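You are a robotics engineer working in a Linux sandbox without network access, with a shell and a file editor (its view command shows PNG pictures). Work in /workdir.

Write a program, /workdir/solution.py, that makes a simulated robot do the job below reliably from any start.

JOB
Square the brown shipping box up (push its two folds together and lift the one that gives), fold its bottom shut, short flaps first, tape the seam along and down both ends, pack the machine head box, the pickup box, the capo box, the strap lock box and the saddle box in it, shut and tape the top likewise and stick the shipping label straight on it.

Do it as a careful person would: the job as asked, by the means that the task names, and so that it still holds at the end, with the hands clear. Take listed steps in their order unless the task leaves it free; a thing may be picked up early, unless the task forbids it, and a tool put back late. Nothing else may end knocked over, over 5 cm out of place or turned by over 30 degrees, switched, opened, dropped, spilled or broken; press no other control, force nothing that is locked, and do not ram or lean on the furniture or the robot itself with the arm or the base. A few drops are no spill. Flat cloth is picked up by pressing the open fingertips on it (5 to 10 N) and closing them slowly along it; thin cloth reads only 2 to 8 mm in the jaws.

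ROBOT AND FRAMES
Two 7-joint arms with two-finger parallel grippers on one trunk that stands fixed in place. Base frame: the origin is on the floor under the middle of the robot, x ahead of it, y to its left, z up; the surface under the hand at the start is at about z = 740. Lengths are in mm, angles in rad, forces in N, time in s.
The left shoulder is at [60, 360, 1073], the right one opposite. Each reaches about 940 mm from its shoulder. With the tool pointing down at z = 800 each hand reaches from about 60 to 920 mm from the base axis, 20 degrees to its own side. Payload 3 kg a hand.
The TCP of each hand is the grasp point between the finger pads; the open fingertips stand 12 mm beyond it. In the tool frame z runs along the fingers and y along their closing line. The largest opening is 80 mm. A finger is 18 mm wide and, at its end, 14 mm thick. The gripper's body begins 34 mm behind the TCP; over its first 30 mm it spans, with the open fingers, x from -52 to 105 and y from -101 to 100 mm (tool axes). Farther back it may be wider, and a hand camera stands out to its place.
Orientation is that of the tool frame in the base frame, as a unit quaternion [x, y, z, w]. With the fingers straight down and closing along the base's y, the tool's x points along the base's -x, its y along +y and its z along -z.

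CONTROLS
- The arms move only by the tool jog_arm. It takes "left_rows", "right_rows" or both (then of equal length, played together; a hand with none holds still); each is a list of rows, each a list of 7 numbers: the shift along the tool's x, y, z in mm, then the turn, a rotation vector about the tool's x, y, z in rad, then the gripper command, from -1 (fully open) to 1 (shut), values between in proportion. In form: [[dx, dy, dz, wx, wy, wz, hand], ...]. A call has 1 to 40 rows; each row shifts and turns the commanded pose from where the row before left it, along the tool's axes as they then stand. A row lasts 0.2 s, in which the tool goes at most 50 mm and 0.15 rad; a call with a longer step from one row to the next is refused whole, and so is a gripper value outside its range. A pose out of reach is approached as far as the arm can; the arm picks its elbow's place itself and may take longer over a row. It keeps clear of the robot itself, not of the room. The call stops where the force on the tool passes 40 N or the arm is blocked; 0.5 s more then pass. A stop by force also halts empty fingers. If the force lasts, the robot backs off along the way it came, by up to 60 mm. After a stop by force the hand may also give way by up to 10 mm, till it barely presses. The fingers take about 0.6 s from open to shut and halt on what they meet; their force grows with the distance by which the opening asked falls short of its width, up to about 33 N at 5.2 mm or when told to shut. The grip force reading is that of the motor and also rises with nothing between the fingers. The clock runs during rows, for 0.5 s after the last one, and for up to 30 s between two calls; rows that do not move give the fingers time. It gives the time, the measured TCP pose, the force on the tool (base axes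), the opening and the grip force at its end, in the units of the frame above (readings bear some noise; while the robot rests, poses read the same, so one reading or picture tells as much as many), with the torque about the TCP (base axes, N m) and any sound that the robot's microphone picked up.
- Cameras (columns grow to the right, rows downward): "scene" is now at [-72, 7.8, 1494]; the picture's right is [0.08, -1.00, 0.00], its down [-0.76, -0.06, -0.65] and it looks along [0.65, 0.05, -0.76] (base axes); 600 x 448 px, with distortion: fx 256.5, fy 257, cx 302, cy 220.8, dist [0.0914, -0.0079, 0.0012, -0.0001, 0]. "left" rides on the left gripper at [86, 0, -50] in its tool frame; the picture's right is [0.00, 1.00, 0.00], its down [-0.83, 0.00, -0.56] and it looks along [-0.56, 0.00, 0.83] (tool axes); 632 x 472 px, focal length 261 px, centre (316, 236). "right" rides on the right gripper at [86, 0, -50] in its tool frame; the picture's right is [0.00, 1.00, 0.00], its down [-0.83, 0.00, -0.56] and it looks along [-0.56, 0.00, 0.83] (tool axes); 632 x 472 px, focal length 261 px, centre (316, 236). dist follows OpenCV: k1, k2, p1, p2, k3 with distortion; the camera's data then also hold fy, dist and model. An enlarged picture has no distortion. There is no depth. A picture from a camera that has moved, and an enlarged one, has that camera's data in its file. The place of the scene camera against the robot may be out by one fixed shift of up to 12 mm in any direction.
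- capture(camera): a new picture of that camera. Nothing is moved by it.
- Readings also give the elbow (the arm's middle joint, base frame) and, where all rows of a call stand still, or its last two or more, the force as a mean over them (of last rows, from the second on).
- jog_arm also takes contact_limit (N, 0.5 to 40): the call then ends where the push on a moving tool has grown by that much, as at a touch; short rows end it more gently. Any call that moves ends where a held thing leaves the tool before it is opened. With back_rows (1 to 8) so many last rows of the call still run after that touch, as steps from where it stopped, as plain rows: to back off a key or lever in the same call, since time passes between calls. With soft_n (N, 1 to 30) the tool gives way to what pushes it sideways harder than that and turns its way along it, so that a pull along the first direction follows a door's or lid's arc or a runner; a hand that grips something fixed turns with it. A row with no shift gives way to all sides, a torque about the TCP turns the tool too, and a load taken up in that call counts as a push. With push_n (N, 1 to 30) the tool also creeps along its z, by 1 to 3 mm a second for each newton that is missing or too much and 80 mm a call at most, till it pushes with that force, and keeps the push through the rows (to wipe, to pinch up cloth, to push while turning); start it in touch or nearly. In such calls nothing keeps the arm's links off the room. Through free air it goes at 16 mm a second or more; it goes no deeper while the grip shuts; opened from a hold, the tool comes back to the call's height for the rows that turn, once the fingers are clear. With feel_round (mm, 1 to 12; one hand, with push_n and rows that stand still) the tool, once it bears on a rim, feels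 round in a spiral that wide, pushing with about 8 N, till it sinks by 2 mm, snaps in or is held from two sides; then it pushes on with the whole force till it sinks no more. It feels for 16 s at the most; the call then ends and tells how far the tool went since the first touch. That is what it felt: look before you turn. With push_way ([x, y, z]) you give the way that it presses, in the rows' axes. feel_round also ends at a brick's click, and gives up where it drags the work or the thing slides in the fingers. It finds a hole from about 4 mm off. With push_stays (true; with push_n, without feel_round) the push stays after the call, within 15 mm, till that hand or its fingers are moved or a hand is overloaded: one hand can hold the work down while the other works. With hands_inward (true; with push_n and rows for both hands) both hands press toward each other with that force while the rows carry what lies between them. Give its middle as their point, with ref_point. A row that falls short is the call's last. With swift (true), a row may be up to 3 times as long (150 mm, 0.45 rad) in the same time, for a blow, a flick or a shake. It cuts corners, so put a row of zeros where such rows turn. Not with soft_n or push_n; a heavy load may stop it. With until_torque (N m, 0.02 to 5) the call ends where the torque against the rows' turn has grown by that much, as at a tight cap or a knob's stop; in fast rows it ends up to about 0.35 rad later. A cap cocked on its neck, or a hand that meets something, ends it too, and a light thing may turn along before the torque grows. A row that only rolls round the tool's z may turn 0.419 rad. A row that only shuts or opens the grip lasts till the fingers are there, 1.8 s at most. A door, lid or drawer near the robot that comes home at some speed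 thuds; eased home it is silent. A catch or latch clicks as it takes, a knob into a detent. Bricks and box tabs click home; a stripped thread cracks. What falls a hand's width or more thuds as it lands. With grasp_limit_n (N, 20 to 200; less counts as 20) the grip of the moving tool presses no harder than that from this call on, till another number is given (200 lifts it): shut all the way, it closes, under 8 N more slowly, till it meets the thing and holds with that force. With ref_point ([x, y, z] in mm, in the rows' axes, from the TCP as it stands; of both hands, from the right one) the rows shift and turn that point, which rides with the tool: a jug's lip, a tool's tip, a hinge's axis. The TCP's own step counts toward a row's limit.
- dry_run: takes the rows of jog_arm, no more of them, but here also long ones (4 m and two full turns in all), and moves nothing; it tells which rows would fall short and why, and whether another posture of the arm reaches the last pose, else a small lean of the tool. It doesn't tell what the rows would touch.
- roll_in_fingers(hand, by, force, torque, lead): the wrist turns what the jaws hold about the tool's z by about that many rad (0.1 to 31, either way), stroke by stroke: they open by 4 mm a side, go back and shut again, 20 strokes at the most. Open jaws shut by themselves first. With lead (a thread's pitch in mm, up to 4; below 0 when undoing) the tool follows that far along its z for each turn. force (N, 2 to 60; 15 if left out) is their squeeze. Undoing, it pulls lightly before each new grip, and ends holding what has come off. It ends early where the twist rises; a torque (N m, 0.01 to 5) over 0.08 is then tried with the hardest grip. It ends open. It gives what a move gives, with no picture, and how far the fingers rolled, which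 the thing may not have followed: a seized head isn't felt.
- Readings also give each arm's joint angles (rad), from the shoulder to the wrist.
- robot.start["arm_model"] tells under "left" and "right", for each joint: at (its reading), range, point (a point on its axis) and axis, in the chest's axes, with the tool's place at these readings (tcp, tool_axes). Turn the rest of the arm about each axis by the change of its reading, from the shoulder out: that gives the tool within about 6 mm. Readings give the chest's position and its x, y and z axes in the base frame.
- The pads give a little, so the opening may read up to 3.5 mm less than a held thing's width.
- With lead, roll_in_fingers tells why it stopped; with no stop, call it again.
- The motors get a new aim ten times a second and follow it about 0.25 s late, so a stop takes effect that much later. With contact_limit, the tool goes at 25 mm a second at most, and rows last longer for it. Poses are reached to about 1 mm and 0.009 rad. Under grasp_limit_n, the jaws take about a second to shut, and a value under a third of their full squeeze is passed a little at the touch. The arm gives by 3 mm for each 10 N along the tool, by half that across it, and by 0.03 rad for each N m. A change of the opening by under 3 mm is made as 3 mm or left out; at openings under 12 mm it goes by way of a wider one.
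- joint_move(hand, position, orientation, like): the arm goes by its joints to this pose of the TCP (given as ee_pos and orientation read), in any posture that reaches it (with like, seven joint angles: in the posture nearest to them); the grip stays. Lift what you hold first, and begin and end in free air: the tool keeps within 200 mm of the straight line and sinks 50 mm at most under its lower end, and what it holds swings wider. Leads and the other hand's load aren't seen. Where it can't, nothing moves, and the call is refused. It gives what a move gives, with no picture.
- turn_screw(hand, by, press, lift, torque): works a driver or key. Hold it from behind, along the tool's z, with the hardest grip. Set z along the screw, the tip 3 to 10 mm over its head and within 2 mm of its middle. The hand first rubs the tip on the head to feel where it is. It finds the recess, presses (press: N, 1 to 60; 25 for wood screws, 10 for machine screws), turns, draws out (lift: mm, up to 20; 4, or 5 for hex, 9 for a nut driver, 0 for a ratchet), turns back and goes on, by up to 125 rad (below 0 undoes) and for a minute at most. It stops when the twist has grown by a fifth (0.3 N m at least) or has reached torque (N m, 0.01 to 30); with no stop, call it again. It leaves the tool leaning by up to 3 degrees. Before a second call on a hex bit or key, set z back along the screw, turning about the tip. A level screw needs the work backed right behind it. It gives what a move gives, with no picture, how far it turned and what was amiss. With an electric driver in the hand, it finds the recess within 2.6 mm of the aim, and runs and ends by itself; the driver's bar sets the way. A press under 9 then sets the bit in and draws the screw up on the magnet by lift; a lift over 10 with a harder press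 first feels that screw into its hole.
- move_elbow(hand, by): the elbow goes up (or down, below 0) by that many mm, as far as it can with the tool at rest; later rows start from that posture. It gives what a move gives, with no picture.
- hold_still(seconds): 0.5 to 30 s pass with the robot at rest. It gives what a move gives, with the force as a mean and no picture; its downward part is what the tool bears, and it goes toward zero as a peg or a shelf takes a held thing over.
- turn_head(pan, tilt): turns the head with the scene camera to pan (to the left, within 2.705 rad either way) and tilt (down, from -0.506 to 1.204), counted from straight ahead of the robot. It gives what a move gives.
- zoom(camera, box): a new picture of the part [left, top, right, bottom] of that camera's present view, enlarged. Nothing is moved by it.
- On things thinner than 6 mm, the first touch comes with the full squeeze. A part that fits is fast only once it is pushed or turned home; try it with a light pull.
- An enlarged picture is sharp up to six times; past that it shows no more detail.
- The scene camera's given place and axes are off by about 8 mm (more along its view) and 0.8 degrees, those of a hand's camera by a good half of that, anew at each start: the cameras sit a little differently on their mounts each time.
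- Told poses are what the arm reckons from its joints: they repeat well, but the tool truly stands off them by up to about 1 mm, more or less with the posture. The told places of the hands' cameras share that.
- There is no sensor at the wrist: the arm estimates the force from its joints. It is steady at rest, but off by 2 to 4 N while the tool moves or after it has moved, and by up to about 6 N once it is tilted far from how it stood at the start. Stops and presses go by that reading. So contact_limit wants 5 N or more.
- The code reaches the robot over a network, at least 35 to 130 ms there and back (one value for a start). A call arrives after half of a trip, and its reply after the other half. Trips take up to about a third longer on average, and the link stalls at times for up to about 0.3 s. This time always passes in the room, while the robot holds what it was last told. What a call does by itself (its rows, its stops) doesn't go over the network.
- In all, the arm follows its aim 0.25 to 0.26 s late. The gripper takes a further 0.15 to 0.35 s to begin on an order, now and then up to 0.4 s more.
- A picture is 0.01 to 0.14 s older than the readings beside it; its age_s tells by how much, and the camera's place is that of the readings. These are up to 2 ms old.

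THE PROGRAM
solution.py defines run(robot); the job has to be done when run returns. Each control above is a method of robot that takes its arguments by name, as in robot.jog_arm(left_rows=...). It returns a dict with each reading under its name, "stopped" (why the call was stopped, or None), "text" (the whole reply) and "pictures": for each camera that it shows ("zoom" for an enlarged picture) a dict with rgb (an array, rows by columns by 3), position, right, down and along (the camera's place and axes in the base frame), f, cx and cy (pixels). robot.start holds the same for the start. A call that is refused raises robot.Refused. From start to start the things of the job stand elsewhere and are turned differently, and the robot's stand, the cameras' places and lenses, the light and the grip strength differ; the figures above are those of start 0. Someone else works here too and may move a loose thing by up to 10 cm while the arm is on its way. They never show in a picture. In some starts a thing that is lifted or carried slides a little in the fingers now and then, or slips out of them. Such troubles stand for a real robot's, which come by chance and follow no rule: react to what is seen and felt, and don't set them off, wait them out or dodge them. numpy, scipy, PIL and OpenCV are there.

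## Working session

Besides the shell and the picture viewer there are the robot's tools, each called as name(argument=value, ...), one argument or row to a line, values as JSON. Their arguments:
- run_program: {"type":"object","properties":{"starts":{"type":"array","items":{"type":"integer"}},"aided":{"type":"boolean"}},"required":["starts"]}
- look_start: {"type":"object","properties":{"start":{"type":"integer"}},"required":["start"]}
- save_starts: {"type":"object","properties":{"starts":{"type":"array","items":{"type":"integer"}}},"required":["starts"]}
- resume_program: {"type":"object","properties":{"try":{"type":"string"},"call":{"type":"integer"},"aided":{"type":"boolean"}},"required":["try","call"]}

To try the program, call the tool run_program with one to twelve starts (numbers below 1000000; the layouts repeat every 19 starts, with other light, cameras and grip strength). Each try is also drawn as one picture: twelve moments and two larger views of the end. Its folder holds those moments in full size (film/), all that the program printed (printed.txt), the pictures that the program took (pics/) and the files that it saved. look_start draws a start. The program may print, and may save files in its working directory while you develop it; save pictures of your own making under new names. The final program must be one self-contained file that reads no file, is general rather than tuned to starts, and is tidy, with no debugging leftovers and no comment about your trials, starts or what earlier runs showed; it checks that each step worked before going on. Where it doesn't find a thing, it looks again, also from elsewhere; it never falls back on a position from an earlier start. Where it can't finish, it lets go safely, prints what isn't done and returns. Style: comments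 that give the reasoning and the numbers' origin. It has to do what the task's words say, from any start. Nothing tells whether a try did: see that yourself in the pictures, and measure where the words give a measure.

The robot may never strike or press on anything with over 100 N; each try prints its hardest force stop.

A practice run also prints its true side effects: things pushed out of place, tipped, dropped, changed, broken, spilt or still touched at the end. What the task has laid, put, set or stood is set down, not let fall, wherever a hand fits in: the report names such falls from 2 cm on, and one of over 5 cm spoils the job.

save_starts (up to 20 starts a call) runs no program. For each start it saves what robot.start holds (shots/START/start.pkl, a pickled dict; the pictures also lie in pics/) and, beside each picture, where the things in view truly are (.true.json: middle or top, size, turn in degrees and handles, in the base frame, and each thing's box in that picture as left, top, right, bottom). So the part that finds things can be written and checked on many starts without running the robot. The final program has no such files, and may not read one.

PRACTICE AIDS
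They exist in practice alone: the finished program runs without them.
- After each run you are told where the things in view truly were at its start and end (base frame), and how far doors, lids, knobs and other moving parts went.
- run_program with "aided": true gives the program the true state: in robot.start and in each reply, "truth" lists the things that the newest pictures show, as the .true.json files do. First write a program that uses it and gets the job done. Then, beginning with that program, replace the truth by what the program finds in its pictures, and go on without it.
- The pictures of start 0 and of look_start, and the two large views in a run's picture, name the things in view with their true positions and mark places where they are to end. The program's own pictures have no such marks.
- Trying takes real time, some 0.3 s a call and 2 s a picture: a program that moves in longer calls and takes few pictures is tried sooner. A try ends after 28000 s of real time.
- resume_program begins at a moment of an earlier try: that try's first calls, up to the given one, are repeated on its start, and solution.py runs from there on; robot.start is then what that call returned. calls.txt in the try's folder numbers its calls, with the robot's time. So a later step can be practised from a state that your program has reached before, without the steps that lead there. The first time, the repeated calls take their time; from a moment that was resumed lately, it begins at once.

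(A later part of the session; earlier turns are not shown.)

```bash
cd /workdir; cat src/e_sight.py
```

```text
# ---------------------------------------------------------------- seeing
# A thing is found roughly by its colours; then its model's outline is drawn onto the edges in the pictures.

# Each colour as log(red / blue), log(green / the two) and log brightness, less those of the bench's mat.
# That takes out each camera's cast and exposure. Brightness counts little, because of shadows.
COLOURS = {"mat": [(0, 0, -0.2)], "brown": [(0.87, 0.03, -0.3)], "orange": [(1.48, 0.15, -0.1)],
           "yellow": [(1.48, 0.36, 0), (1.04, 0.22, -0.6)], "red": [(1.4, -0.44, -0.3), (1.1, -0.4, -1.0)],
           "green": [(0.16, 0.34, -0.7)], "blue": [(-0.48, 0, -0.7)], "purple": [(0.09, -0.36, -0.3), (0, -0.27, -1.0)],
           "white": [(0.38, 0, 0.45)], "grey": [(0.4, -0.02, -0.4)], "black": [(0.17, -0.03, -1.1), (0.24, -0.02, -0.5)]}
COLOUR_WEIGHTS = np.float32([16, 32, 4])

# How far a thing may be off in x, y, z (mm) and about them (degrees): on the bench, and between the pads.
ON_BENCH, IN_HAND = (15, 15, 0, 0, 0, 6), (6, 0, 6, 0, 6, 0)
CAMERA_ERRORS = {"scene": (11, 11, 14, 0.8, 0.8, 0.8), **{hand: (4, 4, 6, 0.5, 0.5, 0.5) for hand in HANDS}}
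# By how much, in mm, a camera's picture may still be off once its error is known.
CAMERA_PLAY = {"scene": 2.5, **dict.fromkeys(HANDS, 0.8)}
# The share of a thing's outline that has to be found, and that at which the search for it ends.
SEEN, SURE = 0.5, 0.8
STRAY = 120.0   # how far someone else may have moved a thing, with a margin


def camera_pose(picture):
    axes = np.column_stack([picture["right"], picture["down"], picture["along"]])
    return np.array(picture["position"], float), Rotation.from_matrix(axes).as_matrix()


def nudged(pose, by):
    return compose(pose, (by[:3], Rotation.from_rotvec(by[3:6], degrees=True).as_matrix()))


def tints(rgb):
    red, green, blue = np.moveaxis(np.log(rgb + 8.0), -1, 0)
    return np.stack([red - blue, green - (red + blue) / 2, (red + green + blue) / 3], axis=-1)


class Unknown:
    """Values that a fit varies, with what is expected of them; a spread of 0 holds one fixed."""

    def __init__(self, values, spreads):
        self.expected, self.spreads = np.array(values, float), np.array(spreads, float)
        self.values = self.expected.copy()


class Model(Unknown):
    """A thing in a fit: how far it is off a pose, and the angles that its shape is made from."""

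    def __init__(self, name, pose, shape, angles=(), free=ON_BENCH):
        super().__init__([0] * 6 + [*angles], [*free] + [15] * len(angles))
        self.name, self.start, self.shape = name, pose, shape
        self.shown = self.matched = 0.0   # how much of its outline should show, and how much was found there

    def pose(self):
        return nudged(self.start, self.values)

    def solids(self):
        return self.shape(*self.values[6:])

    def share(self):
        return self.matched / (self.shown + 20)


class View:
    """A picture without distortion, with its colours told apart and the arms' balls at that moment."""

    def __init__(self, camera, picture, error, mat, balls):
        self.camera, self.told, self.error, self.balls = camera, camera_pose(picture), error, balls
        self.f, self.centre = picture["f"], np.array([picture["cx"], picture["cy"]]) - 0.5
        self.rgb = cv2.GaussianBlur(picture["rgb"].astype(np.float32), (0, 0), 0.8)
        self.size = np.array(self.rgb.shape[1::-1])
        found = (tints(self.rgb) - mat).astype(np.float32)
        like = [sum(np.exp(-np.sqrt((found - tint) ** 2 @ COLOUR_WEIGHTS ** 2)) for tint in np.float32(shades))
                for shades in COLOURS.values()]
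        self.maps = dict(zip(COLOURS, np.uint8(like / np.sum(like, axis=0) * 255 + 0.5)))

    def pose(self):
        return nudged(self.told, self.error.values)

    def pixels(self, points):
        points = local(self.pose(), points)
        return self.centre + self.f * points[..., :2] / np.maximum(points[..., 2:], 1e-3)

    def map(self, colour):
        """How surely each pixel has one of the colours named."""
        return sum(self.maps[word].astype(np.float32) for word in colour.split()) / 255

    @staticmethod
    def read(image, pixels):
        return cv2.remap(image, pixels.astype(np.float32), None, cv2.INTER_LINEAR)

    def shows(self, points):
        """Whether points are in the picture and not behind an arm."""
        eye, axes = self.pose()
        depth = np.linalg.norm(points - eye, axis=1, keepdims=True)
        pixels, centres, radii = self.pixels(points), self.balls[:, :3] - eye, self.balls[:, 3]
        along = (points - eye) / depth @ centres.T
        nearest = np.clip(along, 0, depth - 10)
        return (np.all((pixels > 6) & (pixels < self.size - 7), axis=1) & ((points - eye) @ axes[:, 2] > 20)
                & np.all(nearest * (nearest - 2 * along) + (centres ** 2).sum(axis=1) > radii ** 2, axis=1))

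    def outline(self, solids, others, spacing):
        """Points at which the solids should show against another colour.

        For each: its part, its place in that, its pixel, the outward normal, the mm of a pixel, the edge's direction.
        """
        parts = [(k, *solid.edges(spacing)) for k, solid in enumerate(solids) if not solid.vague]
        part = np.concatenate([[k] * len(own) for k, own, _ in parts]).astype(int)
        own = np.vstack([own / solids[k].half for k, own, _ in parts])
        points = np.vstack([place(solids[k].pose, own) for k, own, _ in parts])
        along = np.vstack([along @ solids[k].pose[1].T for k, _, along in parts])
        eye, axes = self.pose()
        depth = np.linalg.norm(points - eye, axis=1)
        rays = (points - eye) / depth[:, None]
        across = np.cross(rays, along)
        sine = np.linalg.norm(across, axis=1)
        across /= sine[:, None] + 1e-9
        pixels, scale = self.pixels(points), (points - eye) @ axes[:, 2] / self.f
        # Just inside the edge the part itself has to be met first, and for a few pixels outside nothing like it.
        everything = solids + others
        words = [set((solid.colour or "").split()) for solid in everything]
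        alike = np.array([[bool(a & b) for b in words] + [False] for a in words[:len(solids)]])
        sides, usable = np.zeros(len(part)), self.shows(points) & (sine > 0.35)
        for side in (-1, 1):
            good = usable.copy()
            for offset in (-0.3, 0.3, 1 + 3 * scale):
                ways = rays + side * (offset / depth)[:, None] * across
                reach = np.array([solid.hits(eye, ways) for solid in everything] + [np.full(len(part), 9e3)])
                first = reach.argmin(axis=0)
                good &= (first == part if np.all(offset < 0)
                         else ~alike[part, first] & (reach.min(axis=0) > depth - 3 - 2 * offset))
            sides[good] = side
        run = self.pixels(points + along) - pixels
        normals = run[:, ::-1] * [1, -1] / (np.linalg.norm(run, axis=1, keepdims=True) + 1e-9)
        normals *= np.sign(((self.pixels(points + sides[:, None] * across) - pixels) * normals).sum(1))[:, None]
        return [values[sides != 0] for values in (part, own, pixels, normals, scale, along @ axes)]

    def steps_along(self, colour, pixels, normals, reach):
        """Where, within reach pixels along the normals, the colour ends: the offsets, and whether it clearly does."""
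        offsets = np.arange(-math.ceil(reach.max()) - 5, math.ceil(reach.max()) + 6)
        lines = pixels[:, None] + offsets[:, None] * normals[:, None]
        sums = np.cumsum(self.read(self.map(colour), lines), axis=1)
        drop = (2 * sums[:, 4:-4] - sums[:, :-8] - sums[:, 8:]) / 4
        offsets = offsets[4:-4] + 0.5
        drop *= np.all((lines > 0) & (lines < self.size - 1), axis=2)[:, 8:] * (np.abs(offsets) <= reach[:, None] + 1)
        best = (drop * (1 - 0.3 * np.abs(offsets) / (reach[:, None] + 1))).argmax(axis=1)
        found = offsets[best]
        # The edge itself lies where the colours of its two sides are mixed half and half.
        for _ in range(2):
            line = self.read(self.rgb, pixels[:, None] + (found[:, None] + steps(-3, 3, 0.5))[..., None] * normals[:, None])
            rise = np.diff(line, axis=1)
            rise = np.maximum((rise * (line[:, -1] - line[:, 0])[:, None]).sum(axis=2), 1e-3) ** 2
            found = found + rise @ steps(-2.75, 2.75, 0.5) / rise.sum(axis=1)
        return found, drop[np.arange(len(best)), best] > 0.4


def fit(views, models, things, reaches, cameras=()):
    """Draws the models onto the edges in the views, seeking them within less and less mm.

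    The cameras' errors given are varied too.
    """
    unknowns = [(u, i) for u in (*models, *cameras) for i in np.flatnonzero(u.spreads)]
    for reach in reaches:
        placed = {name: moved(solids, pose) for name, (pose, solids) in things.items()}
        placed.update({model.name: moved(model.solids(), model.pose()) for model in models})
        rows, first = [], 0
        for m, model in enumerate(models):
            solids = placed[model.name]
            others = [s for name, parts in placed.items() if name != model.name for s in parts if s.colour]
            spacing = np.clip(np.ptp(corners(ORIGIN, solids), axis=0).max() / 25, 6, 30)
            for v, view in enumerate(views):
                part, own, pixels, normals, scale, along = view.outline(solids, others, spacing)
                for colour in {solids[k].colour for k in part}:
                    k = np.array([solids[k].colour == colour for k in part])
                    off, clear = view.steps_along(colour, pixels[k], normals[k], np.clip(reach / scale[k], 3, 60))
                    # Each edge found puts its point on a plane through the camera.
                    planes = np.cross(np.insert(pixels[k] + off[:, None] * normals[k] - view.centre, 2, view.f, axis=1), along[k])
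                    planes /= np.linalg.norm(planes, axis=1, keepdims=True)
                    rows.append(np.column_stack([[[m, v, spacing]] * k.sum(), first + part[k], clear, scale[k], own[k], planes]))
            first += len(solids)
        rows = np.vstack(rows + [np.zeros((0, 12))])
        m, v, _, part, clear = rows[:, :5].T.astype(int)

        def misses():
            parts = [compose(model.pose(), (s.pose[0], s.pose[1] * s.half)) for model in models for s in model.solids()]
            (p, R), (eye, axes) = ([np.array(x)[k] for x in zip(*poses)]
                                   for poses, k in ((parts, part), ([view.pose() for view in views], v)))
            return np.einsum("na,nab,nb->n", p + np.einsum("nab,nb->na", R, rows[:, 6:9]) - eye, axes, rows[:, 9:])

        miss, slopes = misses(), []
        for u, i in unknowns:   # in units of the spreads
            u.values[i] += 0.01 * u.spreads[i]
            slopes.append((misses() - miss) / 0.01)
            u.values[i] -= 0.01 * u.spreads[i]
        slopes, change = np.array(slopes).T, np.zeros(len(unknowns))
        off = np.array([(u.values[i] - u.expected[i]) / u.spreads[i] for u, i in unknowns])
        # An edge is good to half a pixel and half a mm, and errs alike over some 40 mm.
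        error = np.hypot(0.5, 0.5 * rows[:, 5])
        for tolerance in (reach, reach / 2, *[reach / 4] * 5):
            weights = clear * rows[:, 2] / 40 / error ** 2 / (1 + (miss + slopes @ change) ** 2 / (tolerance ** 2 + error ** 2)) ** 2
            change = -np.linalg.solve(slopes.T * weights @ slopes + np.eye(len(off)), slopes.T @ (weights * miss) + off)
        for (u, i), by in zip(unknowns, change):
            u.values[i] += by * u.spreads[i]
    good = rows[:, 2] * clear * (np.abs(miss + slopes @ change) < 3 * error)
    for k, model in enumerate(models):
        model.shown, model.matched = rows[m == k, 2].sum(), good[m == k].sum()


def likely_poses(views, solids, points, yaws, others=()):
    """The upright poses at those points in which the solids best fill their colours, three that lie apart.

    What the other solids cover in the pictures does not count, and a second colour only close to the first.
    """
    scores = np.zeros((len(yaws), len(points)))
    for view in views:
        free = np.ones(view.rgb.shape[:2], np.float32)
        for solid in others:
            hull = np.clip(view.pixels(solid.corners), -3000, 3000).astype(np.int32)
            cv2.fillConvexPoly(free, cv2.convexHull(hull), 0)
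        near = np.ones([1 + 2 * int(15 * view.f / np.linalg.norm(points.mean(axis=0) - view.told[0]))] * 2)
        for solid in solids:
            first = view.map(solid.colour.split()[0])
            image = np.minimum(view.map(solid.colour), cv2.dilate(cv2.blur(first, (3, 3)), near))
            image = cv2.GaussianBlur(free * (0.3 * first + 0.7 * image), (0, 0), 1.5)
            # Points over its broadest face, the upper one if it lies flat.
            own = grid(np.zeros(3), *((0.95, 0.22) if solid.half.max() > 200 else (0.85, 0.43 if len(solids) < 6 else 0.85)))
            own = own / np.maximum(np.linalg.norm(own, axis=1, keepdims=True) * solid.round / 0.85, 1) + Z
            own = place(solid.pose, np.roll(own, (2 if solid.round else np.argmin(solid.half)) + 1, axis=1) * solid.half)
            for other in solids:   # not those that lie under a part of another colour
                own = own[(other.gaps(own + 0.7 * Z) > 0.7) | (other.colour == solid.colour)]
            for k, yaw in enumerate(yaws):
                scores[k] += view.read(image, view.pixels(points[:, None] + own @ rot(Z, yaw).T)).mean(axis=1)
    poses = []
    for _ in range(3):
        k, i = np.unravel_index(scores.argmax(), scores.shape)
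        poses.append(spot(points[i], yaws[k]))
        scores[np.ix_(np.abs(wrap(yaws - yaws[k])) < 25, np.linalg.norm(points - points[i], axis=1) < 30)] = -1
    return poses


def viewing(hand, mount, point, yaw, distance, tilt):
    """The hand's camera looking at a point from a distance, tilted from straight down towards a heading."""
    camera = rot(Z, yaw) @ rot(Y, 34 - tilt) @ frame(-Z, -X) @ mount[1]   # it looks 34 degrees off the fingers
    return [{hand: [compose((point - distance * camera[:, 2], camera), inverse(mount))]}]


class Sight:
    """Finds the things and keeps the room's record of them true. The head is never turned."""

    def __init__(self, rig):
        self.rig, self.things = rig, rig.room.things
        self.lenses = rig.robot.start["pictures"]
        self.mounts = {hand: compose(inverse(rig.pose(hand)), camera_pose(self.lenses[hand])) for hand in HANDS}
        self.errors = {camera: Unknown([0] * 6, spreads) for camera, spreads in CAMERA_ERRORS.items()}
        self.mats = {}

    def picture(self, camera, points):
        """A camera's picture, enlarged to hold the points; None if they are not in its view."""
        lens = self.lenses[camera]
        pose = camera_pose(lens) if camera == "scene" else compose(self.rig.pose(camera), self.mounts[camera])
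        points = local(nudged(pose, self.errors[camera].values), points)
        rays = points[points[:, 2] > 10, :2] / points[points[:, 2] > 10, 2:]
        if camera == "scene":
            rays = rays * (1 + lens["dist"][0] * (rays ** 2).sum(axis=1, keepdims=True))
        size = np.array(lens["rgb"].shape[1::-1], float)
        pixels = rays * lens["f"] + [lens["cx"], lens["cy"]]
        if np.all((pixels > 0) & (pixels < size), axis=1).sum() < 0.2 * len(points):
            return None
        low, high = np.clip(pixels, 0, size).min(axis=0), np.clip(pixels, 0, size).max(axis=0)
        half = size / 2 * np.clip(((high - low) / size).max() * 1.15 + 0.04, 1 / 6, 1)
        middle = np.clip((low + high) / 2, half, size - half)
        box = [int(v) for v in (*(middle - half), *(middle + half))]
        return self.rig.robot.zoom(camera=camera, box=box)["pictures"]["zoom"]

    def views(self, points, cameras=None):
        """The views of those cameras that have the points before them."""
        found = []
        for camera in cameras or self.mats:
            picture = self.picture(camera, points)
            if picture is None:
                continue
            if camera not in self.mats:   # a camera's first picture is a wide one, with the mat as its bluest part
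                tint = tints(cv2.blur(picture["rgb"].astype(np.float32), (5, 5))).reshape(-1, 3)
                bluest = np.median(tint[tint[:, 0] <= np.percentile(tint[:, 0], 15)], axis=0)
                self.mats[camera] = np.median(tint[np.abs(tint - bluest)[:, :2].max(axis=1) < 0.07], axis=0)
            balls = []
            for hand, q in self.rig.joints().items():
                centres, radii, link = self.rig.planner.arms[hand].balls(q[None], loaded=False)
                balls.append(np.column_stack([centres[0], radii])[(link == 8) | (hand != camera)])
            found.append(View(camera, picture, self.errors[camera], self.mats[camera], np.vstack(balls)))
        return found

    def round_about(self, name, cameras=None):
        """Views of a thing's noted place and of all that it may have been moved to."""
        return self.views(np.vstack([corners(*self.things[name]) + 90 * way for way in (X, -X, Y, -Y)]), cameras)

    def over_bench(self, cameras=None):
        return self.views(self.on_mat(), cameras)

    def on_mat(self):
        points = grid(np.zeros(3), MAT_HALF[1], 10)
        return place(self.things[BENCH][0], points[np.abs(points[:, 0]) < MAT_HALF[0]])

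    def sweep(self, views, name, points):
        """A thing's likely poses with its middle over one of the points."""
        (_, R), solids = self.things[name]
        hull = corners(ORIGIN, solids)
        centred = spot(-np.array([*hull.mean(axis=0)[:2], hull[:, 2].min()]))
        others = [solid for other, (pose, parts) in self.things.items() if other != name
                  for solid in moved(parts, pose) if solid.colour not in (None, "mat")]
        yaws = heading(R[:, 0]) + steps(-THINGS[name][1], THINGS[name][1], 7.5)
        own = [solid for solid in moved(solids, centred) if solid.colour]
        return [compose(pose, centred) for pose in likely_poses(views, own, points, yaws, others)]

    def fit(self, views, model, reaches):
        """Fits one model, with each view given its camera's play."""
        for view in views:
            view.error = Unknown(view.error.values, [CAMERA_PLAY[view.camera]] * 3 + [0] * 3)
        fit(views, [model], self.things, reaches, [view.error for view in views])
        for view in views:
            view.error = self.errors[view.camera]

    def look(self, name, shape=None, guesses=((),), cameras=None):
        """Looks at a thing, and round about if it is not at its noted place. Notes and gives its fit, or gives None.

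        With a shape, the angles that this is made from are measured too, starting from each of the guesses.
        """
        pose, solids = self.things[name]
        views, hull, models = self.round_about(name, cameras), corners(pose, solids), []
        reach = np.clip(np.ptp(hull, axis=0).max() / 12, 16, 32)

        def attempt(pose, angles):
            if not any(model.share() > SURE for model in models):
                models.append(Model(name, pose, shape or (lambda: solids), angles))
                self.fit(views, models[-1], (reach, reach / 2, 5, 3))

        for angles in guesses:
            attempt(pose, angles)
        best = max(models, key=Model.share)
        if best.share() < SURE:
            for other in self.sweep(views, name, grid(np.array([*hull.mean(axis=0)[:2], hull[:, 2].min()]), STRAY, 8)):
                attempt(other, guesses[0])
            # A thing only counts as moved on a clear sight of it: an arm may just hide its noted place.
            best = max([best] + [model for model in models if model.share() > best.share() + 0.1
                                 and model.share() > 0.6 and model.matched > 150], key=Model.share)
        if best.share() > SEEN:
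            best.views, self.things[name] = views, (best.pose(), best.solids())
            return best
        return None

    def scan(self, name, cameras, *form):
        """Looks at the places on the whole bench that are most like a thing; gives its fit or None."""
        noted, found = self.things[name], []
        for pose in self.sweep(self.over_bench(cameras), name, self.on_mat()):
            if not any(model.share() > SURE or apart(pose, model.pose())[0] < 60 for model in found):
                self.things[name] = (pose, noted[1])
                found += filter(None, [self.look(name, *form, cameras=cameras)])
        best = max(found, key=Model.share, default=None)
        self.things[name] = (best.pose(), best.solids()) if best else noted
        return best

    def face(self, hand, point, yaw):
        """Brings a hand's camera high over a point, looking a little towards a heading."""
        self.rig.ready({(turn, tilt): viewing(hand, self.mounts[hand], point, yaw + turn, 350, tilt)
                        for tilt in (25, 35, 15) for turn in (0, 20, -20, 40, -40)}, {})

    def seek(self, name, *form):
        """Searches for a thing with the head, the arms out of its way, and then with each hand from above."""
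        self.rig.park()
        found = self.scan(name, ["scene"], *form)
        for hand, y in zip(HANDS, (250, -150)):
            if not found:
                self.face(hand, np.array([620, y, TABLE + 60]), 0)
                found = self.scan(name, [hand], *form)
        if not found:
            raise Failed(f"the {name} is not to be seen")
        return found

    def find(self, name, *form):
        """Looks at a thing, from elsewhere if need be; gives the angles of its shape."""
        return (self.look(name, *form) or self.seek(name, *form)).values[6:]

    def look_round(self):
        """Brings the record of the loose things up to date, as far as the head sees them; tells whether one has been moved."""
        before = {name: pose for name, (pose, _) in self.things.items() if name in THINGS and name != CARTON}
        for name in before:
            self.look(name, cameras=["scene"])
        return any(apart(pose, self.things[name][0])[0] > 20 for name, pose in before.items())

    def held(self, name, hand, solids, grip):
        """The hand's pose in the frame of the thing it holds, which may have slid or turned between the pads."""
        tool, own = self.rig.pose(hand), moved(solids, inverse(grip))
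        model = Model(name, tool, lambda: own, free=IN_HAND)
        self.fit(self.views(corners(tool, own)), model, (16, 8, 5, 3))
        return compose(grip, compose(inverse(model.pose()), tool)) if model.share() > SEEN else grip

    def survey(self):
        """Finds the bench and all things on it, and works out how each camera truly sits.

        The cameras' told places would be 25 mm off at the bench. Seen by each hand from two sides,
        the flat carton ties all of them to the arms, to about 1 mm.
        """
        rig = self.rig
        rig.park()
        self.things.clear()
        self.things[BENCH] = (spot((700, 40, TABLE)), MAT)
        views = self.over_bench(["scene"])
        pose = likely_poses(views, MAT[:1], grid(self.things[BENCH][0][0], 240), steps(-24, 24, 3))[0]
        models = [Model(BENCH, pose, lambda: MAT, free=(50, 50, 0, 0, 0, 6))]
        fit(views, models, self.things, (120, 60, 30, 12, 6), [self.errors["scene"]])
        if models[0].share() < SEEN:
            raise Failed("the bench is not to be seen")
        self.things[BENCH] = (models[0].pose(), MAT)
        rig.room.bound(models[0].pose(), MAT_HALF)
        for name, (solids, _) in THINGS.items():
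            self.things[name] = (spot(-TABLE * Z, -90), solids)   # out of the way until it is found
            models.append(self.seek(name))
            views += models[-1].views
        folds = place(self.things[CARTON][0], [[30, 0, 0], [370, 0, 0]])
        for hand, point, side in zip(HANDS, folds, (-1, 1)):
            for yaw in (90 * side, -90 * side):
                self.face(hand, point, yaw)
                views += self.over_bench([hand])
        rig.park()
        fit(views, models[1:2], self.things, (35, 20, 10), self.errors.values())
        for model in models:
            fit(views[:1], [model], self.things, (25, 12))
        fit(views, models, self.things, (8, 4, 3), self.errors.values())
        self.things.update({model.name: (model.pose(), model.solids()) for model in models})
        rig.room.bound(models[0].pose(), MAT_HALF)
        self.models = models
```

```bash
cd /workdir; cat dev/truth.py; cat dev/c.py; cat dev/logs.py; wc -l dev/*.py; df -h . | tail -1; free -m
```

```text
# ---- development: aided harness
import copy, sys, re
FROM = None      # (run folder, step) to resume from
UNTIL = 99; SKIP = ()
SAVE = True
TRUTH = {}
def tline():
    out = []
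    for n, t in TRUTH.items():
        if n == 'brown shipping box': out.append('BOX %s y%s t%s' % (t['centre'], t['yaw'], t['tilt']))
        elif n.startswith('brown shipping box ') and 'now' in t and 'back wall' not in n and abs(t['now']) > 1.5: out.append(''.join(w[0] for w in n.split()[3:]) + ':%g' % t['now'])
    return ' '.join(sorted(out))
REPLAY = None    # (run, call): feed that run's replies up to the call
def run_dir(run): return glob.glob('/workdir/runs/%03d_start%s' % (run if isinstance(run, tuple) else (run, '*')))[0]
def packed(r):
    if isinstance(r, str): return r
    return dict(r, pictures={c: dict(p, rgb=cv2.imencode('.png', np.ascontiguousarray(p['rgb']))[1].tobytes()) for c, p in r.get('pictures', {}).items()})
def unpack(r):
    if isinstance(r, str): return r
    return dict(r, pictures={c: dict(p, rgb=cv2.imdecode(np.frombuffer(p['rgb'], np.uint8), 1)) for c, p in r.get('pictures', {}).items()})
def read_log(run):
    out = {}
    with open(run_dir(run) + '/log.pkl', 'rb') as f:
        while True:
            try: n, name, r, *_ = pickle.load(f)
            except EOFError: return out
            out[n] = (name, r)
class Spy:
    def __init__(s, robot, n=0): s.robot = robot; s.start = robot.start; s.Refused = robot.Refused; s.n = n; s.last = robot.start; s.log = open('log.pkl', 'wb'); s.old = {n: x for n, x in read_log(REPLAY[0]).items() if n <= REPLAY[1]} if REPLAY else {}
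    def __getattr__(s, name):
        f = getattr(s.robot, name)
        def call(**kw):
            if s.n + 1 in s.old:
                was, r = s.old[s.n + 1]; assert was == name, ('replay differs', s.n + 1, was, name); r = unpack(r)
            else:
                try: r = f(**kw)
                except s.Refused as e: r = str(e)
            s.n += 1; pickle.dump((s.n, name, packed(r), kw), s.log); s.log.flush()
            if isinstance(r, str): print('   REFUSED', name, r[:200]); raise s.Refused(r)
            for t in r.get('truth', []): TRUTH[t['name']] = t
            if 'left_joint angles' in r:
                s.last = r
                extra = [l for l in r['text'].split('\n') if l and not (l.split(':')[0] in r and l.startswith(('left', 'right', 'clock', 'chest', 'head', 'stops so far', 'hardest press')))]
                if extra: print('   NOTE #%d' % s.n, name, [e[:200] for e in extra])
                if name == 'move_elbow': print('   elbow #%d' % s.n, kw, r[kw['hand'] + '_joint angles'], r[kw['hand'] + '_elbow'], r[kw['hand'] + '_contact_force'])
                if name == 'joint_move':
                    d = np.abs(np.array(r[kw['hand'] + '_joint angles']) - kw['like']).max()
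                    if d > 0.1: print('   posture off by %.2f' % d)
            return r
        return call
def plain(x):
    if isinstance(x, Solid): return {'__solid': dict(x.__dict__)}
    if isinstance(x, Unknown): return {'__unknown': dict(x.__dict__)}
    if isinstance(x, dict): return {k: plain(v) for k, v in x.items()}
    if isinstance(x, (list, tuple)): return type(x)(plain(v) for v in x)
    return x
def rich(x):
    if isinstance(x, dict) and '__unknown' in x: u = Unknown((), ()); u.__dict__.update(x['__unknown']); return u
    if isinstance(x, dict) and '__solid' in x: d = x['__solid']; return Solid(d['pose'][0], d['half'], d['colour'], d['pose'][1], d['round'], d.get('vague', False))
    if isinstance(x, dict): return {k: rich(v) for k, v in x.items()}
    if isinstance(x, (list, tuple)): return type(x)(rich(v) for v in x)
    return x
def true_carton(pose, shear, lying):
    """(pose, shear) of the carton by the truth, in the frame nearest to the expected one"""
    t = TRUTH.get('brown shipping box'); w = TRUTH.get('brown shipping box left wall', {}).get('now'); b = TRUTH.get('brown shipping box back wall', {}).get('now')
    if w is None and b is not None: w = 180 - b
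    if t is None: return None
    if lying: return compose(spot([*t['centre'][:2], TABLE], t['yaw']), spot((-115, 0, 0))), w or shear
    h = heading(pose[1][:, 0]); yaw = h + wrap(t['yaw'] - h, 180); R = rot(Z, yaw)
    s = shear if w is None else min((w, 180 - w), key=lambda a: abs(a - shear) + (0 if a == w else 0.01))
    if w is not None and abs(w - 90) < 15: s = w if (t['centre'][2] > 830) else 180 - w
    c = np.array([*t['centre'][:2], TABLE]); d = R @ (HALF_SHORT * rot(Z, s) @ X + BOARD / 2 * Y)
    return (min((c + d, c - d), key=lambda p: np.linalg.norm(p - pose[0])), R), s
def pack_view(v): return dict(rgb=cv2.imencode('.png', v.raw)[1].tobytes(), pic=v.pic, balls=v.balls, camera=v.camera, error=v.error.values.copy(), mat=v.mat)
_View = View.__init__; SHOWN = []
def view_init(v, camera, picture, error, mat, balls):
    _View(v, camera, picture, error, mat, balls); v.raw = np.ascontiguousarray(picture['rgb']); v.pic = {k: x for k, x in picture.items() if k != 'rgb'}; v.mat = mat
    SHOWN.append(v)
View.__init__ = view_init
def record(sight, kind, name, **more):
    g = sight.rig
    if SAVE: pickle.dump(plain(dict(kind=kind, name=name, views=[pack_view(v) for v in SHOWN], things=dict(sight.things), truth=dict(TRUTH), call=g.robot.n, **more)), open('look_%04d.pkl' % g.robot.n, 'wb'))
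def versus(name, pose, solids, shear=None):
    if name == CARTON:
        got = true_carton(pose, shear or JOB.shear, corners(pose, solids)[:, 2].max() < TABLE + 185 and pose[0][2] < TABLE + 1 and abs(corners(ORIGIN, solids).mean(0)[0]) > 50); new = got and got[0]
    else: new = true_pose(name, TRUTH)
    if new is None: return 'no truth'
    c = corners(ORIGIN, solids).mean(0) * [1, 1, 0]
    return 'ERR %s %.1f' % (local(pose, place(new, c))[:2] - c[:2], wrap(heading(new[1][:, 0]) - heading(pose[1][:, 0]), 180 if name in GOODS else 360))
_look, _held, _survey = Sight.look, Sight.held, Sight.survey
def told_look(s, name, *a, **k):
    before = s.things[name]; TRUTH.clear(); SHOWN.clear(); t0 = time.time(); m = _look(s, name, *a, **k); quiet = sys._getframe(1).f_code.co_name == 'look_round'
    if quiet and (not m or apart(before[0], m.pose())[0] < 6): return m
    record(s, 'look', name, before=before)
    if not m: print('   look #%d %s UNSEEN %s' % (s.rig.robot.n, name, [v.camera for v in SHOWN])); return m
    print('   look #%d %s %s share %.2f of %.0f moved %s %.1f' % (s.rig.robot.n, name, ''.join(v.camera[0] for v in SHOWN), m.share(), m.shown, local(before[0], m.pose()[0])[:2], wrap(heading(m.pose()[1][:, 0]) - heading(before[0][1][:, 0]))),
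          m.values[6:] if len(m.values) > 6 else '', versus(name, m.pose(), m.solids(), m.values[6] if len(m.values) == 7 else None), tline() if name == CARTON else '', '%.0fs' % (time.time() - t0))
    return m
def told_held(s, name, hand, solids, grip):
    TRUTH.clear(); SHOWN.clear(); new = _held(s, name, hand, solids, grip); tool = s.rig.pose(hand); pose = compose(tool, inverse(new))
    record(s, 'held', name, tool=tool, grip=grip, solids=solids); t = TRUTH.get('red tape gun' if name == TAPE_GUN else name); d = compose(grip, inverse(new))
    print('   held #%d' % s.rig.robot.n, name, 'UNSEEN' if new is grip else ('shift %s turn %s' % (d[0], np.degrees(turn_between(np.eye(3), d[1])))), 'ERR %s' % (local(pose, t['centre']) - ([-141.5, 50.5, 0] if name == TAPE_GUN else solids[0].pose[0])) if t else '')
    return new
def told_survey(s):
    _survey(s); TRUTH.update(layout_things(LAYOUT))
    say('survey', ' '.join('%s %s (%.2f)' % (m.name[:4], '%d %d %.1f' % (*m.pose()[0][:2], heading(m.pose()[1][:, 0])) if m.name in (BENCH, LEAFLET) else versus(m.name, m.pose(), m.solids())[4:], m.share()) for m in s.models)); del s.models
    print({c: e.values for c, e in s.errors.items()})
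Sight.look, Sight.held, Sight.survey = told_look, told_held, told_survey
def which_layout(start):
    m = re.search(r'start(\d+)', os.getcwd())
    if m: return int(m.group(1)) % 19
    return min(range(19), key=lambda n: np.linalg.norm(np.array(pickle.load(open('/workdir/shots/%d/start.pkl' % n, 'rb'))['right_ee_pos']) - start['right_ee_pos']))
_move = Rig.move; TRACE = [True]; PEEK = [False]
def peek(g, tag=''):
    TRUTH.clear(); g.robot.capture(camera='scene'); print('      peek #%d' % g.robot.n, tag, tline())
def traced(g, paths, *a, **k):
    try: return _move(g, paths, *a, **k)
    finally:
        if TRACE[0]:
            fr = sys._getframe(1); tag = fr.f_code.co_name
            while fr.f_code.co_name in ('grip', 'take', 'press', 'go', 'along_wall', 'ready', '<genexpr>'): fr = fr.f_back
            r = g.reply; src = SOURCE[fr.f_lineno - 1].strip().replace('rig.', '')[:34]
            print('  %4.0f #%d %-34s' % (r['clock'], g.robot.n, src), ' | '.join('%s F%s d%s T%.2f w%.1f' % (h[0], g.force(h), g.pose(h)[0] - g.aim[h][0], np.array(r.get(h + '_torque', [0, 0, 0])) @ JOB.things[CARTON][0][1][:, 1] if CARTON in JOB.things else 0, g.opening(h)) for h in HANDS if h in paths or np.linalg.norm(g.force(h)) > 5))
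            if PEEK[0] and tag not in ('press', 'grip'): peek(g)
Rig.move = traced
_select = Rig.select
def told(g, plans, *a, **k):
    r = _select(g, plans, *a, **k)
    if sys._getframe(1).f_code.co_name == 'ready': print('   plan', r[1], '%.1f' % r[0])
    return r
Rig.select = told
SOURCE = open('solution.py').read().split('\n') if os.path.exists('solution.py') else []
def state(job):
    g = job.rig
    return plain(dict(n=g.robot.n, things=dict(job.things), wall=g.room.wall, front=g.room.front, aim=g.aim, jaws=g.jaws, load={h: g.planner.arms[h].load for h in HANDS}, layout=LAYOUT,
                      job={k: v for k, v in job.__dict__.items() if k not in ('rig', 'sight', 'things', 'room')}, sight={k: v for k, v in job.sight.__dict__.items() if k not in ('rig', 'things', 'job')},
                      start={k: v for k, v in g.robot.start.items() if k != 'truth'}, reply={k: v for k, v in g.reply.items() if k not in ('pictures', 'truth')}))
def say(*a): sys.__stdout__.write(' '.join(map(str, a)) + '\n'); print(*a)
def make(robot):
    global LAYOUT, JOB
    sys.stdout = open('trace.txt', 'w', buffering=1)
    spy = Spy(robot); first = 0
    if FROM:
        st = rich(pickle.load(open(run_dir(FROM[0]) + '/step_%02d.pkl' % FROM[1], 'rb'))); first = FROM[1]; LAYOUT = st['layout']
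        spy.start = st['start']; spy.n = st['n']
    else: LAYOUT = which_layout(robot.start)
    JOB = job = Job(spy); g = job.rig
    if FROM:
        job.things.update(st['things']); g.room.wall, g.room.front, g.aim, g.jaws, g.reply = st['wall'], st['front'], st['aim'], st['jaws'], st['reply']
        for h in HANDS: g.planner.arms[h].load = st['load'][h]; g.planner.arms[h].opening = g.opening(h)
        job.__dict__.update(st['job']); job.sight.__dict__.update(st['sight'])
        if job.gun_place is None: job.gun_place = job.where(TAPE_GUN)
        print('resumed at clock', robot.start.get('clock'), 'saved', g.reply['clock'])
    return job, first
def before(job, i): pass
_print = print
def run(robot):
    global print
    job, first = make(robot); t0 = time.time()
    def print(*a):
        _print(*a)
        if isinstance(a[0], str) and a[0].startswith(('Could not', 'The label')): sys.__stdout__.write('#%d %s\n' % (job.rig.robot.n, a[0][:200]))
    for i, step in enumerate(job.steps()):
        if i < first or i in SKIP: continue
        pickle.dump(state(job), open('step_%02d.pkl' % i, 'wb'))
        if i > UNTIL: break
        print('== step %d at call %d, clock %.0f, real %.0f: %s' % (i, job.rig.robot.n, job.rig.reply['clock'], time.time() - t0, step[0])); before(job, i)
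        if not job.do(*step): say('FAILED step', i); break
    peek(job.rig, 'end')
import sys
sys.argv=['x']; __name__='m'
exec(open('/workdir/dev/fake.py').read())
def setup(n, rim, pose=None):
    robot = Fake(n); job = Job(robot); job.sight.survey()
    for k in GOODS: del job.things[k]
    job.things[CARTON] = (pose or spot((515, 45, TABLE), -46), standing_carton(rim)); return job
import pickle, glob, numpy as np
np.set_printoptions(precision=2, suppress=True, linewidth=200)
def readings(d, lo=0, hi=9999):
    with open(d + '/log.pkl', 'rb') as f:
        while True:
            try: n, name, r, *kw = pickle.load(f)
            except Exception: return
            if n > hi: return
            if n >= lo: yield n, name, r, (kw or [None])[0]
    7 dev/c.py
   18 dev/data.py
    5 dev/ed.py
   20 dev/ends.py
   19 dev/faces.py
   88 dev/fake.py
   24 dev/hand.py
   23 dev/layouts.py
    9 dev/logs.py
   13 dev/looks.py
   14 dev/mont.py
   21 dev/ortho.py
    6 dev/pics.py
   25 dev/replay.py
   43 dev/smoke.py
   25 dev/study.py
   18 dev/survey_rec.py
   27 dev/tape_base.py
  170 dev/truth.py
   93 dev/vis.py
   65 dev/world.py
  733 total
/dev/vda        252G  7.9G   74G  10% /
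               total        used        free      shared  buff/cache   available
Mem:            3984         319        1911          13        1995        3665
Swap:              0           0           0
```

```bash
cd /workdir; cat dev/ed.py; cat dev/fake.py; cat dev/smoke.py; cat /tmp/mc2.py 2>/dev/null | head -30
```

```text
def sub(f,a,b):
    s=open(f).read(); assert s.count(a)==1,(f,a[:80],s.count(a)); open(f,'w').write(s.replace(a,b))
def span(f,a,z,b):
    """replaces from a up to (not including) z"""
    s=open(f).read(); assert s.count(a)==1,(f,a[:80],s.count(a)); i=s.index(a); j=s.index(z,i+1) if z else len(s); open(f,'w').write(s[:i]+b+s[j:])
"""offline kinematic check: python3 dev/fake.py layouts [first_step last_step] [-v]"""
import sys, glob, os
os.environ['OMP_NUM_THREADS'] = os.environ['OPENBLAS_NUM_THREADS'] = '1'
for f in sorted(glob.glob('/workdir/src/*.py')) + ['/workdir/dev/world.py']: exec(compile(open(f).read(), f, 'exec'))
class Fake:
    class Refused(Exception): pass
    def __init__(s, n):
        s.start = pickle.load(open('/workdir/shots/%d/start.pkl' % n, 'rb')); s.n = n; s.clock = 0
        s.arms = {h: Arm(s.start['arm_model'][h], np.array(s.start['chest position'])) for h in HANDS}
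        s.q = {h: np.array(s.start[h + '_joint angles']) for h in HANDS}; s.w = {h: 80. for h in HANDS}; s.inhand = {h: 0 for h in HANDS}
        s.aim = {h: s.arms[h].pose(s.q[h]) for h in HANDS}; s.start = dict(s.start, **s.reply())
    def reply(s):
        r = {'heard': 'rip snap' if any(f.function == 'dab_till' and f.frame.f_locals['sound'] == 'snap' for f in __import__('inspect').stack(0)) else 'rip', 'stopped': None, 'clock': s.clock, 'text': ''}
        for h in HANDS:
            p, R = s.arms[h].pose(s.q[h]); r.update({h + '_ee_pos': p, h + '_orientation': Rotation.from_matrix(R).as_quat(), h + '_contact_force': np.zeros(3), h + '_grip_width': s.w[h], h + '_joint angles': s.q[h]})
        return r
    def jog_arm(s, **kw):
        t = 0
        for h in HANDS:
            poses = []
            for row in kw.get(h + '_rows', []):
                s.aim[h] = compose(s.aim[h], (np.array(row[:3]), Rotation.from_rotvec(row[3:6]).as_matrix())); poses.append(s.aim[h]); s.w[h] = max((1 - row[6]) * 40, s.inhand[h])
                if s.w[h] > s.inhand[h]: s.inhand[h] = 0
            if poses: s.q[h] = s.arms[h].follow(s.q[h][None], poses)[0][0, -1]; t = max(t, sum(max(0.2, np.linalg.norm(r[:3]) / 25 * ('contact_limit' in kw)) for r in kw[h + '_rows']))
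        s.clock += t + 0.6; return s.reply()
    def joint_move(s, hand, position, orientation, like):
        s.clock += 1 + 1.5 * np.abs(s.q[hand] - like).max(); s.aim[hand] = (np.array(position), Rotation.from_quat(orientation).as_matrix())
        s.q[hand] = s.arms[hand].follow(np.array(like)[None], [s.aim[hand]])[0][0, -1]; return s.reply()
    def move_elbow(s, hand, by):
        arm = s.arms[hand]; z = lambda Q: (arm.frames(Q)[0][:, 2] @ arm.points[3] + arm.frames(Q)[1][:, 2])[:, 2]; q = s.q[hand][None]
        Q = arm.follow(q + np.outer(np.arange(-.5, .5, .05), arm.elbow_way(q, s.aim[hand])), [s.aim[hand]])[0][:, 0]; s.q[hand] = Q[np.abs(z(Q) - z(q) - by).argmin()]; LOG.append('E%d' % by); return s.reply()
    def hold_still(s, seconds): s.clock += seconds; return s.reply()
def _take(g, widths, squeeze=200):
    g.robot.inhand.update(widths); g.grip({h: 0 for h in widths}); return True
def _press(g, hand, way, force, most):
    gone = most - 10; g.move({hand: [shifted(g.aim[hand], gone * way)]}); g.robot.clock += 5; return gone
Rig.take, Rig.press = _take, _press
def _look(s, name, shape=None, guesses=((),), **kw):
    if shape: s.things[name] = (s.things[name][0], shape(*guesses[0]))
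    return Model(name, s.things[name][0], None, guesses[0])
Sight.survey = lambda s: (fill_room(s.rig.room, s.rig.robot.n), s.rig.park()); Sight.look = _look; Sight.held = lambda s, name, hand, solids, grip: grip
LOG = []; _choose = Planner.choose; _select = Rig.select; VERB = '-v' in sys.argv
def choose(P, *a, **k): r = _choose(P, *a, **k); P.spares.append(r[0]); return r
def select(g, plans, jaws, touch=(), stay=(), **kw):
    g.planner.spares = []; sp, key, tracks = _select(g, plans, jaws, touch=touch, stay=stay, **kw)
    if QUIET: return sp, key, tracks
    if tracks is None: LOG.append('NONE')
    elif sp < 0.2 or len(g.planner.spares) > 1: LOG.append('%.1f%s' % (sp, ('#%d' % list(plans).index(key)) * (len(plans) > 1)))
    if sp < 0 and VERB:
        for k in ([key] if tracks is not None else list(plans)[:4]): LOG.append('\n   %s' % (k,)); why(g, plans[k], touch, stay, jaws, lambda x: LOG.append('\n' + x))
        LOG.append('\n')
    return sp, key, tracks
QUIET = []; _wp = Job.work_place; _ra = Job.reserve_at; _res = Job.reserve; _sd = Job.set_down; _pg = Job.drag_gun; TRIED = []
def reserve(j, *a):
    QUIET.append(0)
    try: return _res(j, *a)
    finally: QUIET.pop()
def reserve_at(j, *a): TRIED.append(0); return _ra(j, *a)
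def work_place(j, rim):
    TRIED.clear(); p, r = _wp(j, rim); LOG.append('W(%d,%d,%d)n%d:%.1f' % (*p[0][:2], heading(p[1][:, 0]), len(TRIED), r) if p else 'W-none'); return p, r
def set_down(j): name, hand = j.held[:2]; _sd(j); LOG.append('<%s %s -> %d,%d>' % (name[:4], hand[0], *j.where(name)[0][:2]))
def drag_gun(j, goal): a = j.where(TAPE_GUN); _pg(j, goal); LOG.append('<gun %s %d>' % ((place(goal, [-141.5, 50.5, 0]) - place(a, [-141.5, 50.5, 0]))[:2].round(), heading(goal[1][:, 0]) - heading(a[1][:, 0])))
Job.work_place, Job.reserve_at, Job.reserve, Job.set_down, Job.drag_gun = work_place, reserve_at, reserve, set_down, drag_gun
Planner.choose, Rig.select, Planner.spares = choose, select, []
import signal, collections
PROF = collections.Counter()
def sample(sig, fr):
    names = []
    while fr:
        if fr.f_code.co_filename.endswith(('g_job.py', 'c_rig.py')) and fr.f_code.co_name[0] != '<': names.append(fr.f_code.co_name)
        fr = fr.f_back
    PROF['>'.join(n for n in names[::-1] if n not in ('reserve', 'reserves', 'select'))] += 1
    if time.time() - t0 > LIMIT: raise Failed('TIMEOUT')
LIMIT = 400; import atexit; atexit.register(lambda: signal.setitimer(signal.ITIMER_REAL, 0))
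if __name__ == '__main__':
    signal.signal(signal.SIGALRM, sample); signal.setitimer(signal.ITIMER_REAL, 1, 1)
    args = [a for a in sys.argv[1:] if a[0] != '-']
    for a in sys.argv[1:]:
        if a.startswith('-x'): exec(a[2:])
    for n in (range(19) if args[0] == 'all' else eval('[%s]' % args[0])):
        t0 = time.time(); robot = Fake(n); job = Job(robot); out = []
        for i, (what, method, *a) in enumerate(job.steps()):
            if len(args) > 1 and i > int(args[1]): break
            LOG.clear()
            try: method(*a)
            except Failed as e: out.append('[%d %s FAILED %s]' % (i, ' '.join(LOG), e)); break
            if LOG: out.append('[%d %s]' % (i, ' '.join(LOG)))
        print('L%d' % n, ' '.join(out), 'clock %.0f cpu %.0f' % (robot.clock, time.time() - t0), [x for x in PROF.most_common(3) if x[1] > 15] or '', flush=True); PROF.clear()
"""runs solution.py (harness and all) on the kinematic fake, with pictures drawn from the program's own record: python3 dev/smoke.py layout"""
import sys, os, runpy, shutil
n = int(sys.argv[1]); os.environ['OMP_NUM_THREADS'] = os.environ['OPENBLAS_NUM_THREADS'] = '1'
d = '/tmp/smoke_start%d' % n; shutil.rmtree(d, ignore_errors=True); os.makedirs(d); shutil.copy('/workdir/solution.py', d); os.chdir(d)
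G = runpy.run_path('solution.py')['run'].__globals__
if 'fill_room' not in G: exec(open('/workdir/dev/world.py').read(), G)
src = open('/workdir/dev/fake.py').read(); exec(src[src.index('class Fake'):src.index('def _look')], G)
G['QUICK'] = 'full' not in sys.argv
exec('''
RGB = dict(mat=(100, 120, 150), brown=(165, 130, 95), orange=(200, 130, 60), yellow=(200, 160, 60), red=(190, 55, 62), green=(55, 100, 72), blue=(40, 75, 125), purple=(100, 75, 140), white=(225, 225, 225), black=(48, 50, 60), grey=(90, 90, 90))
def zoom(s, camera, box=None):
    lens = s.start['pictures'][camera]; H, W = lens['rgb'].shape[:2]; box = box or [0, 0, W, H]; k = W / (box[2] - box[0]); job = JOBS[-1]
    pose = camera_pose(lens) if camera == 'scene' else compose(job.rig.pose(camera), job.sight.mounts[camera])
    f, cx, cy = lens['f'] * k, (lens['cx'] - box[0]) * k, (lens['cy'] - box[1]) * k
    u, v = np.meshgrid(np.arange(W) + 0.5, np.arange(H) + 0.5); rays = np.stack([(u - cx) / f, (v - cy) / f, np.ones_like(u)], -1) @ pose[1].T
    im = np.full((H, W, 3), 110, np.uint8); depth = np.full((H, W), 1e9)
    for name, (p, solids) in (WORLD if not hasattr(job, 'surveyed') else job.things).items():
        for solid in moved(solids, p):
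            if not solid.colour: continue
            c = local(pose, solid.corners); px = c[:, :2] / np.maximum(c[:, 2:], 1) * f + [cx, cy]
            a, b = (np.clip(px.min(0) - 1, 0, [W, H]).astype(int), np.clip(px.max(0) + 2, 0, [W, H]).astype(int)); win = np.s_[a[1]:b[1], a[0]:b[0]]
            if not depth[win].size: continue
            t = solid.hits(pose[0], rays[win].reshape(-1, 3)).reshape(depth[win].shape); near = t < depth[win]; depth[win][near] = t[near]; im[win][near] = RGB[solid.colour.split()[0]]
    return dict(s.reply(), pictures={'zoom': dict(rgb=im, position=pose[0], right=pose[1][:, 0], down=pose[1][:, 1], along=pose[1][:, 2], f=f, cx=cx, cy=cy)})
Fake.zoom = Fake.capture = zoom; JOBS = []; _init = Job.__init__; _sv = Sight.survey
def init(j, robot): JOBS.append(j); _init(j, robot)
def sv(s):
    if not QUICK: _sv(s)
    else: s.rig.park(); s.things.update(WORLD); s.over_bench(['scene']); s.mats.update({h: s.mats['scene'] for h in HANDS})
    JOBS[-1].surveyed = True; s.things.update(WORLD); s.rig.room.bound(WORLD[BENCH][0], MAT_HALF)
    for e in s.errors.values(): e.values[:] = 0
Job.__init__ = init; Sight.survey = sv; r = Room(); fill_room(r, %d); WORLD = r.things; FAKE = Fake(%d)
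Rig.take = lambda g, widths, squeeze=200: (FAKE.inhand.update(widths), g.grip({h: 0 for h in widths}), True)[2]
def _press(g, hand, way, force, most): g.move({hand: [shifted(g.aim[hand], (most - 10) * way)]}); return most - 10
Rig.press = _press
_lk = Sight.look
def lk(s, name, shape=None, guesses=((),), **k):
    if shape: s.things[name] = (s.things[name][0], shape(*guesses[0]))
    return _lk(s, name, shape, guesses, **k)
Sight.look = lk
run(FAKE)
''' % (n, n), G)
sys.__stdout__.write('smoke ended\n')
import sys; RK=[float(a) for a in sys.argv[1:]]
src=open('/tmp/mc.py').read(); exec(src[:src.index('for rim in')])
for FAR_RAKE in RK:
 print(FAR_RAKE)
 for rim in (BOTTOM_RIM,TOP_RIM):
  for p in ((470,45),(515,45),(515,-20),(560,45),(580,0)):
    pose=spot((*p,TABLE),best_heading(p)); job=setup(0,rim,pose); g=job.rig
    for k in (TAPE_GUN,SHIPPING_LABEL): del job.things[k]
    job.expect(CARTON,solids=standing_carton(rim,upper=SHUT)); job.carry('right',GUN_GRIP,GUN_BALLS); QUIET.append(0); t=time.time()
    sp,key,post=g.select({h:within(pose,taping_held(rim,SAGGED_GRIP,h)) for h in HOLDS},{'left':80},[CARTON])
    print(rim,p,'%.2f'%sp,key,post and post['right'],post and '%d %.2f'%mc(job,rim,None,post['right']),'%.0fs'%(time.time()-t),flush=True)
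```

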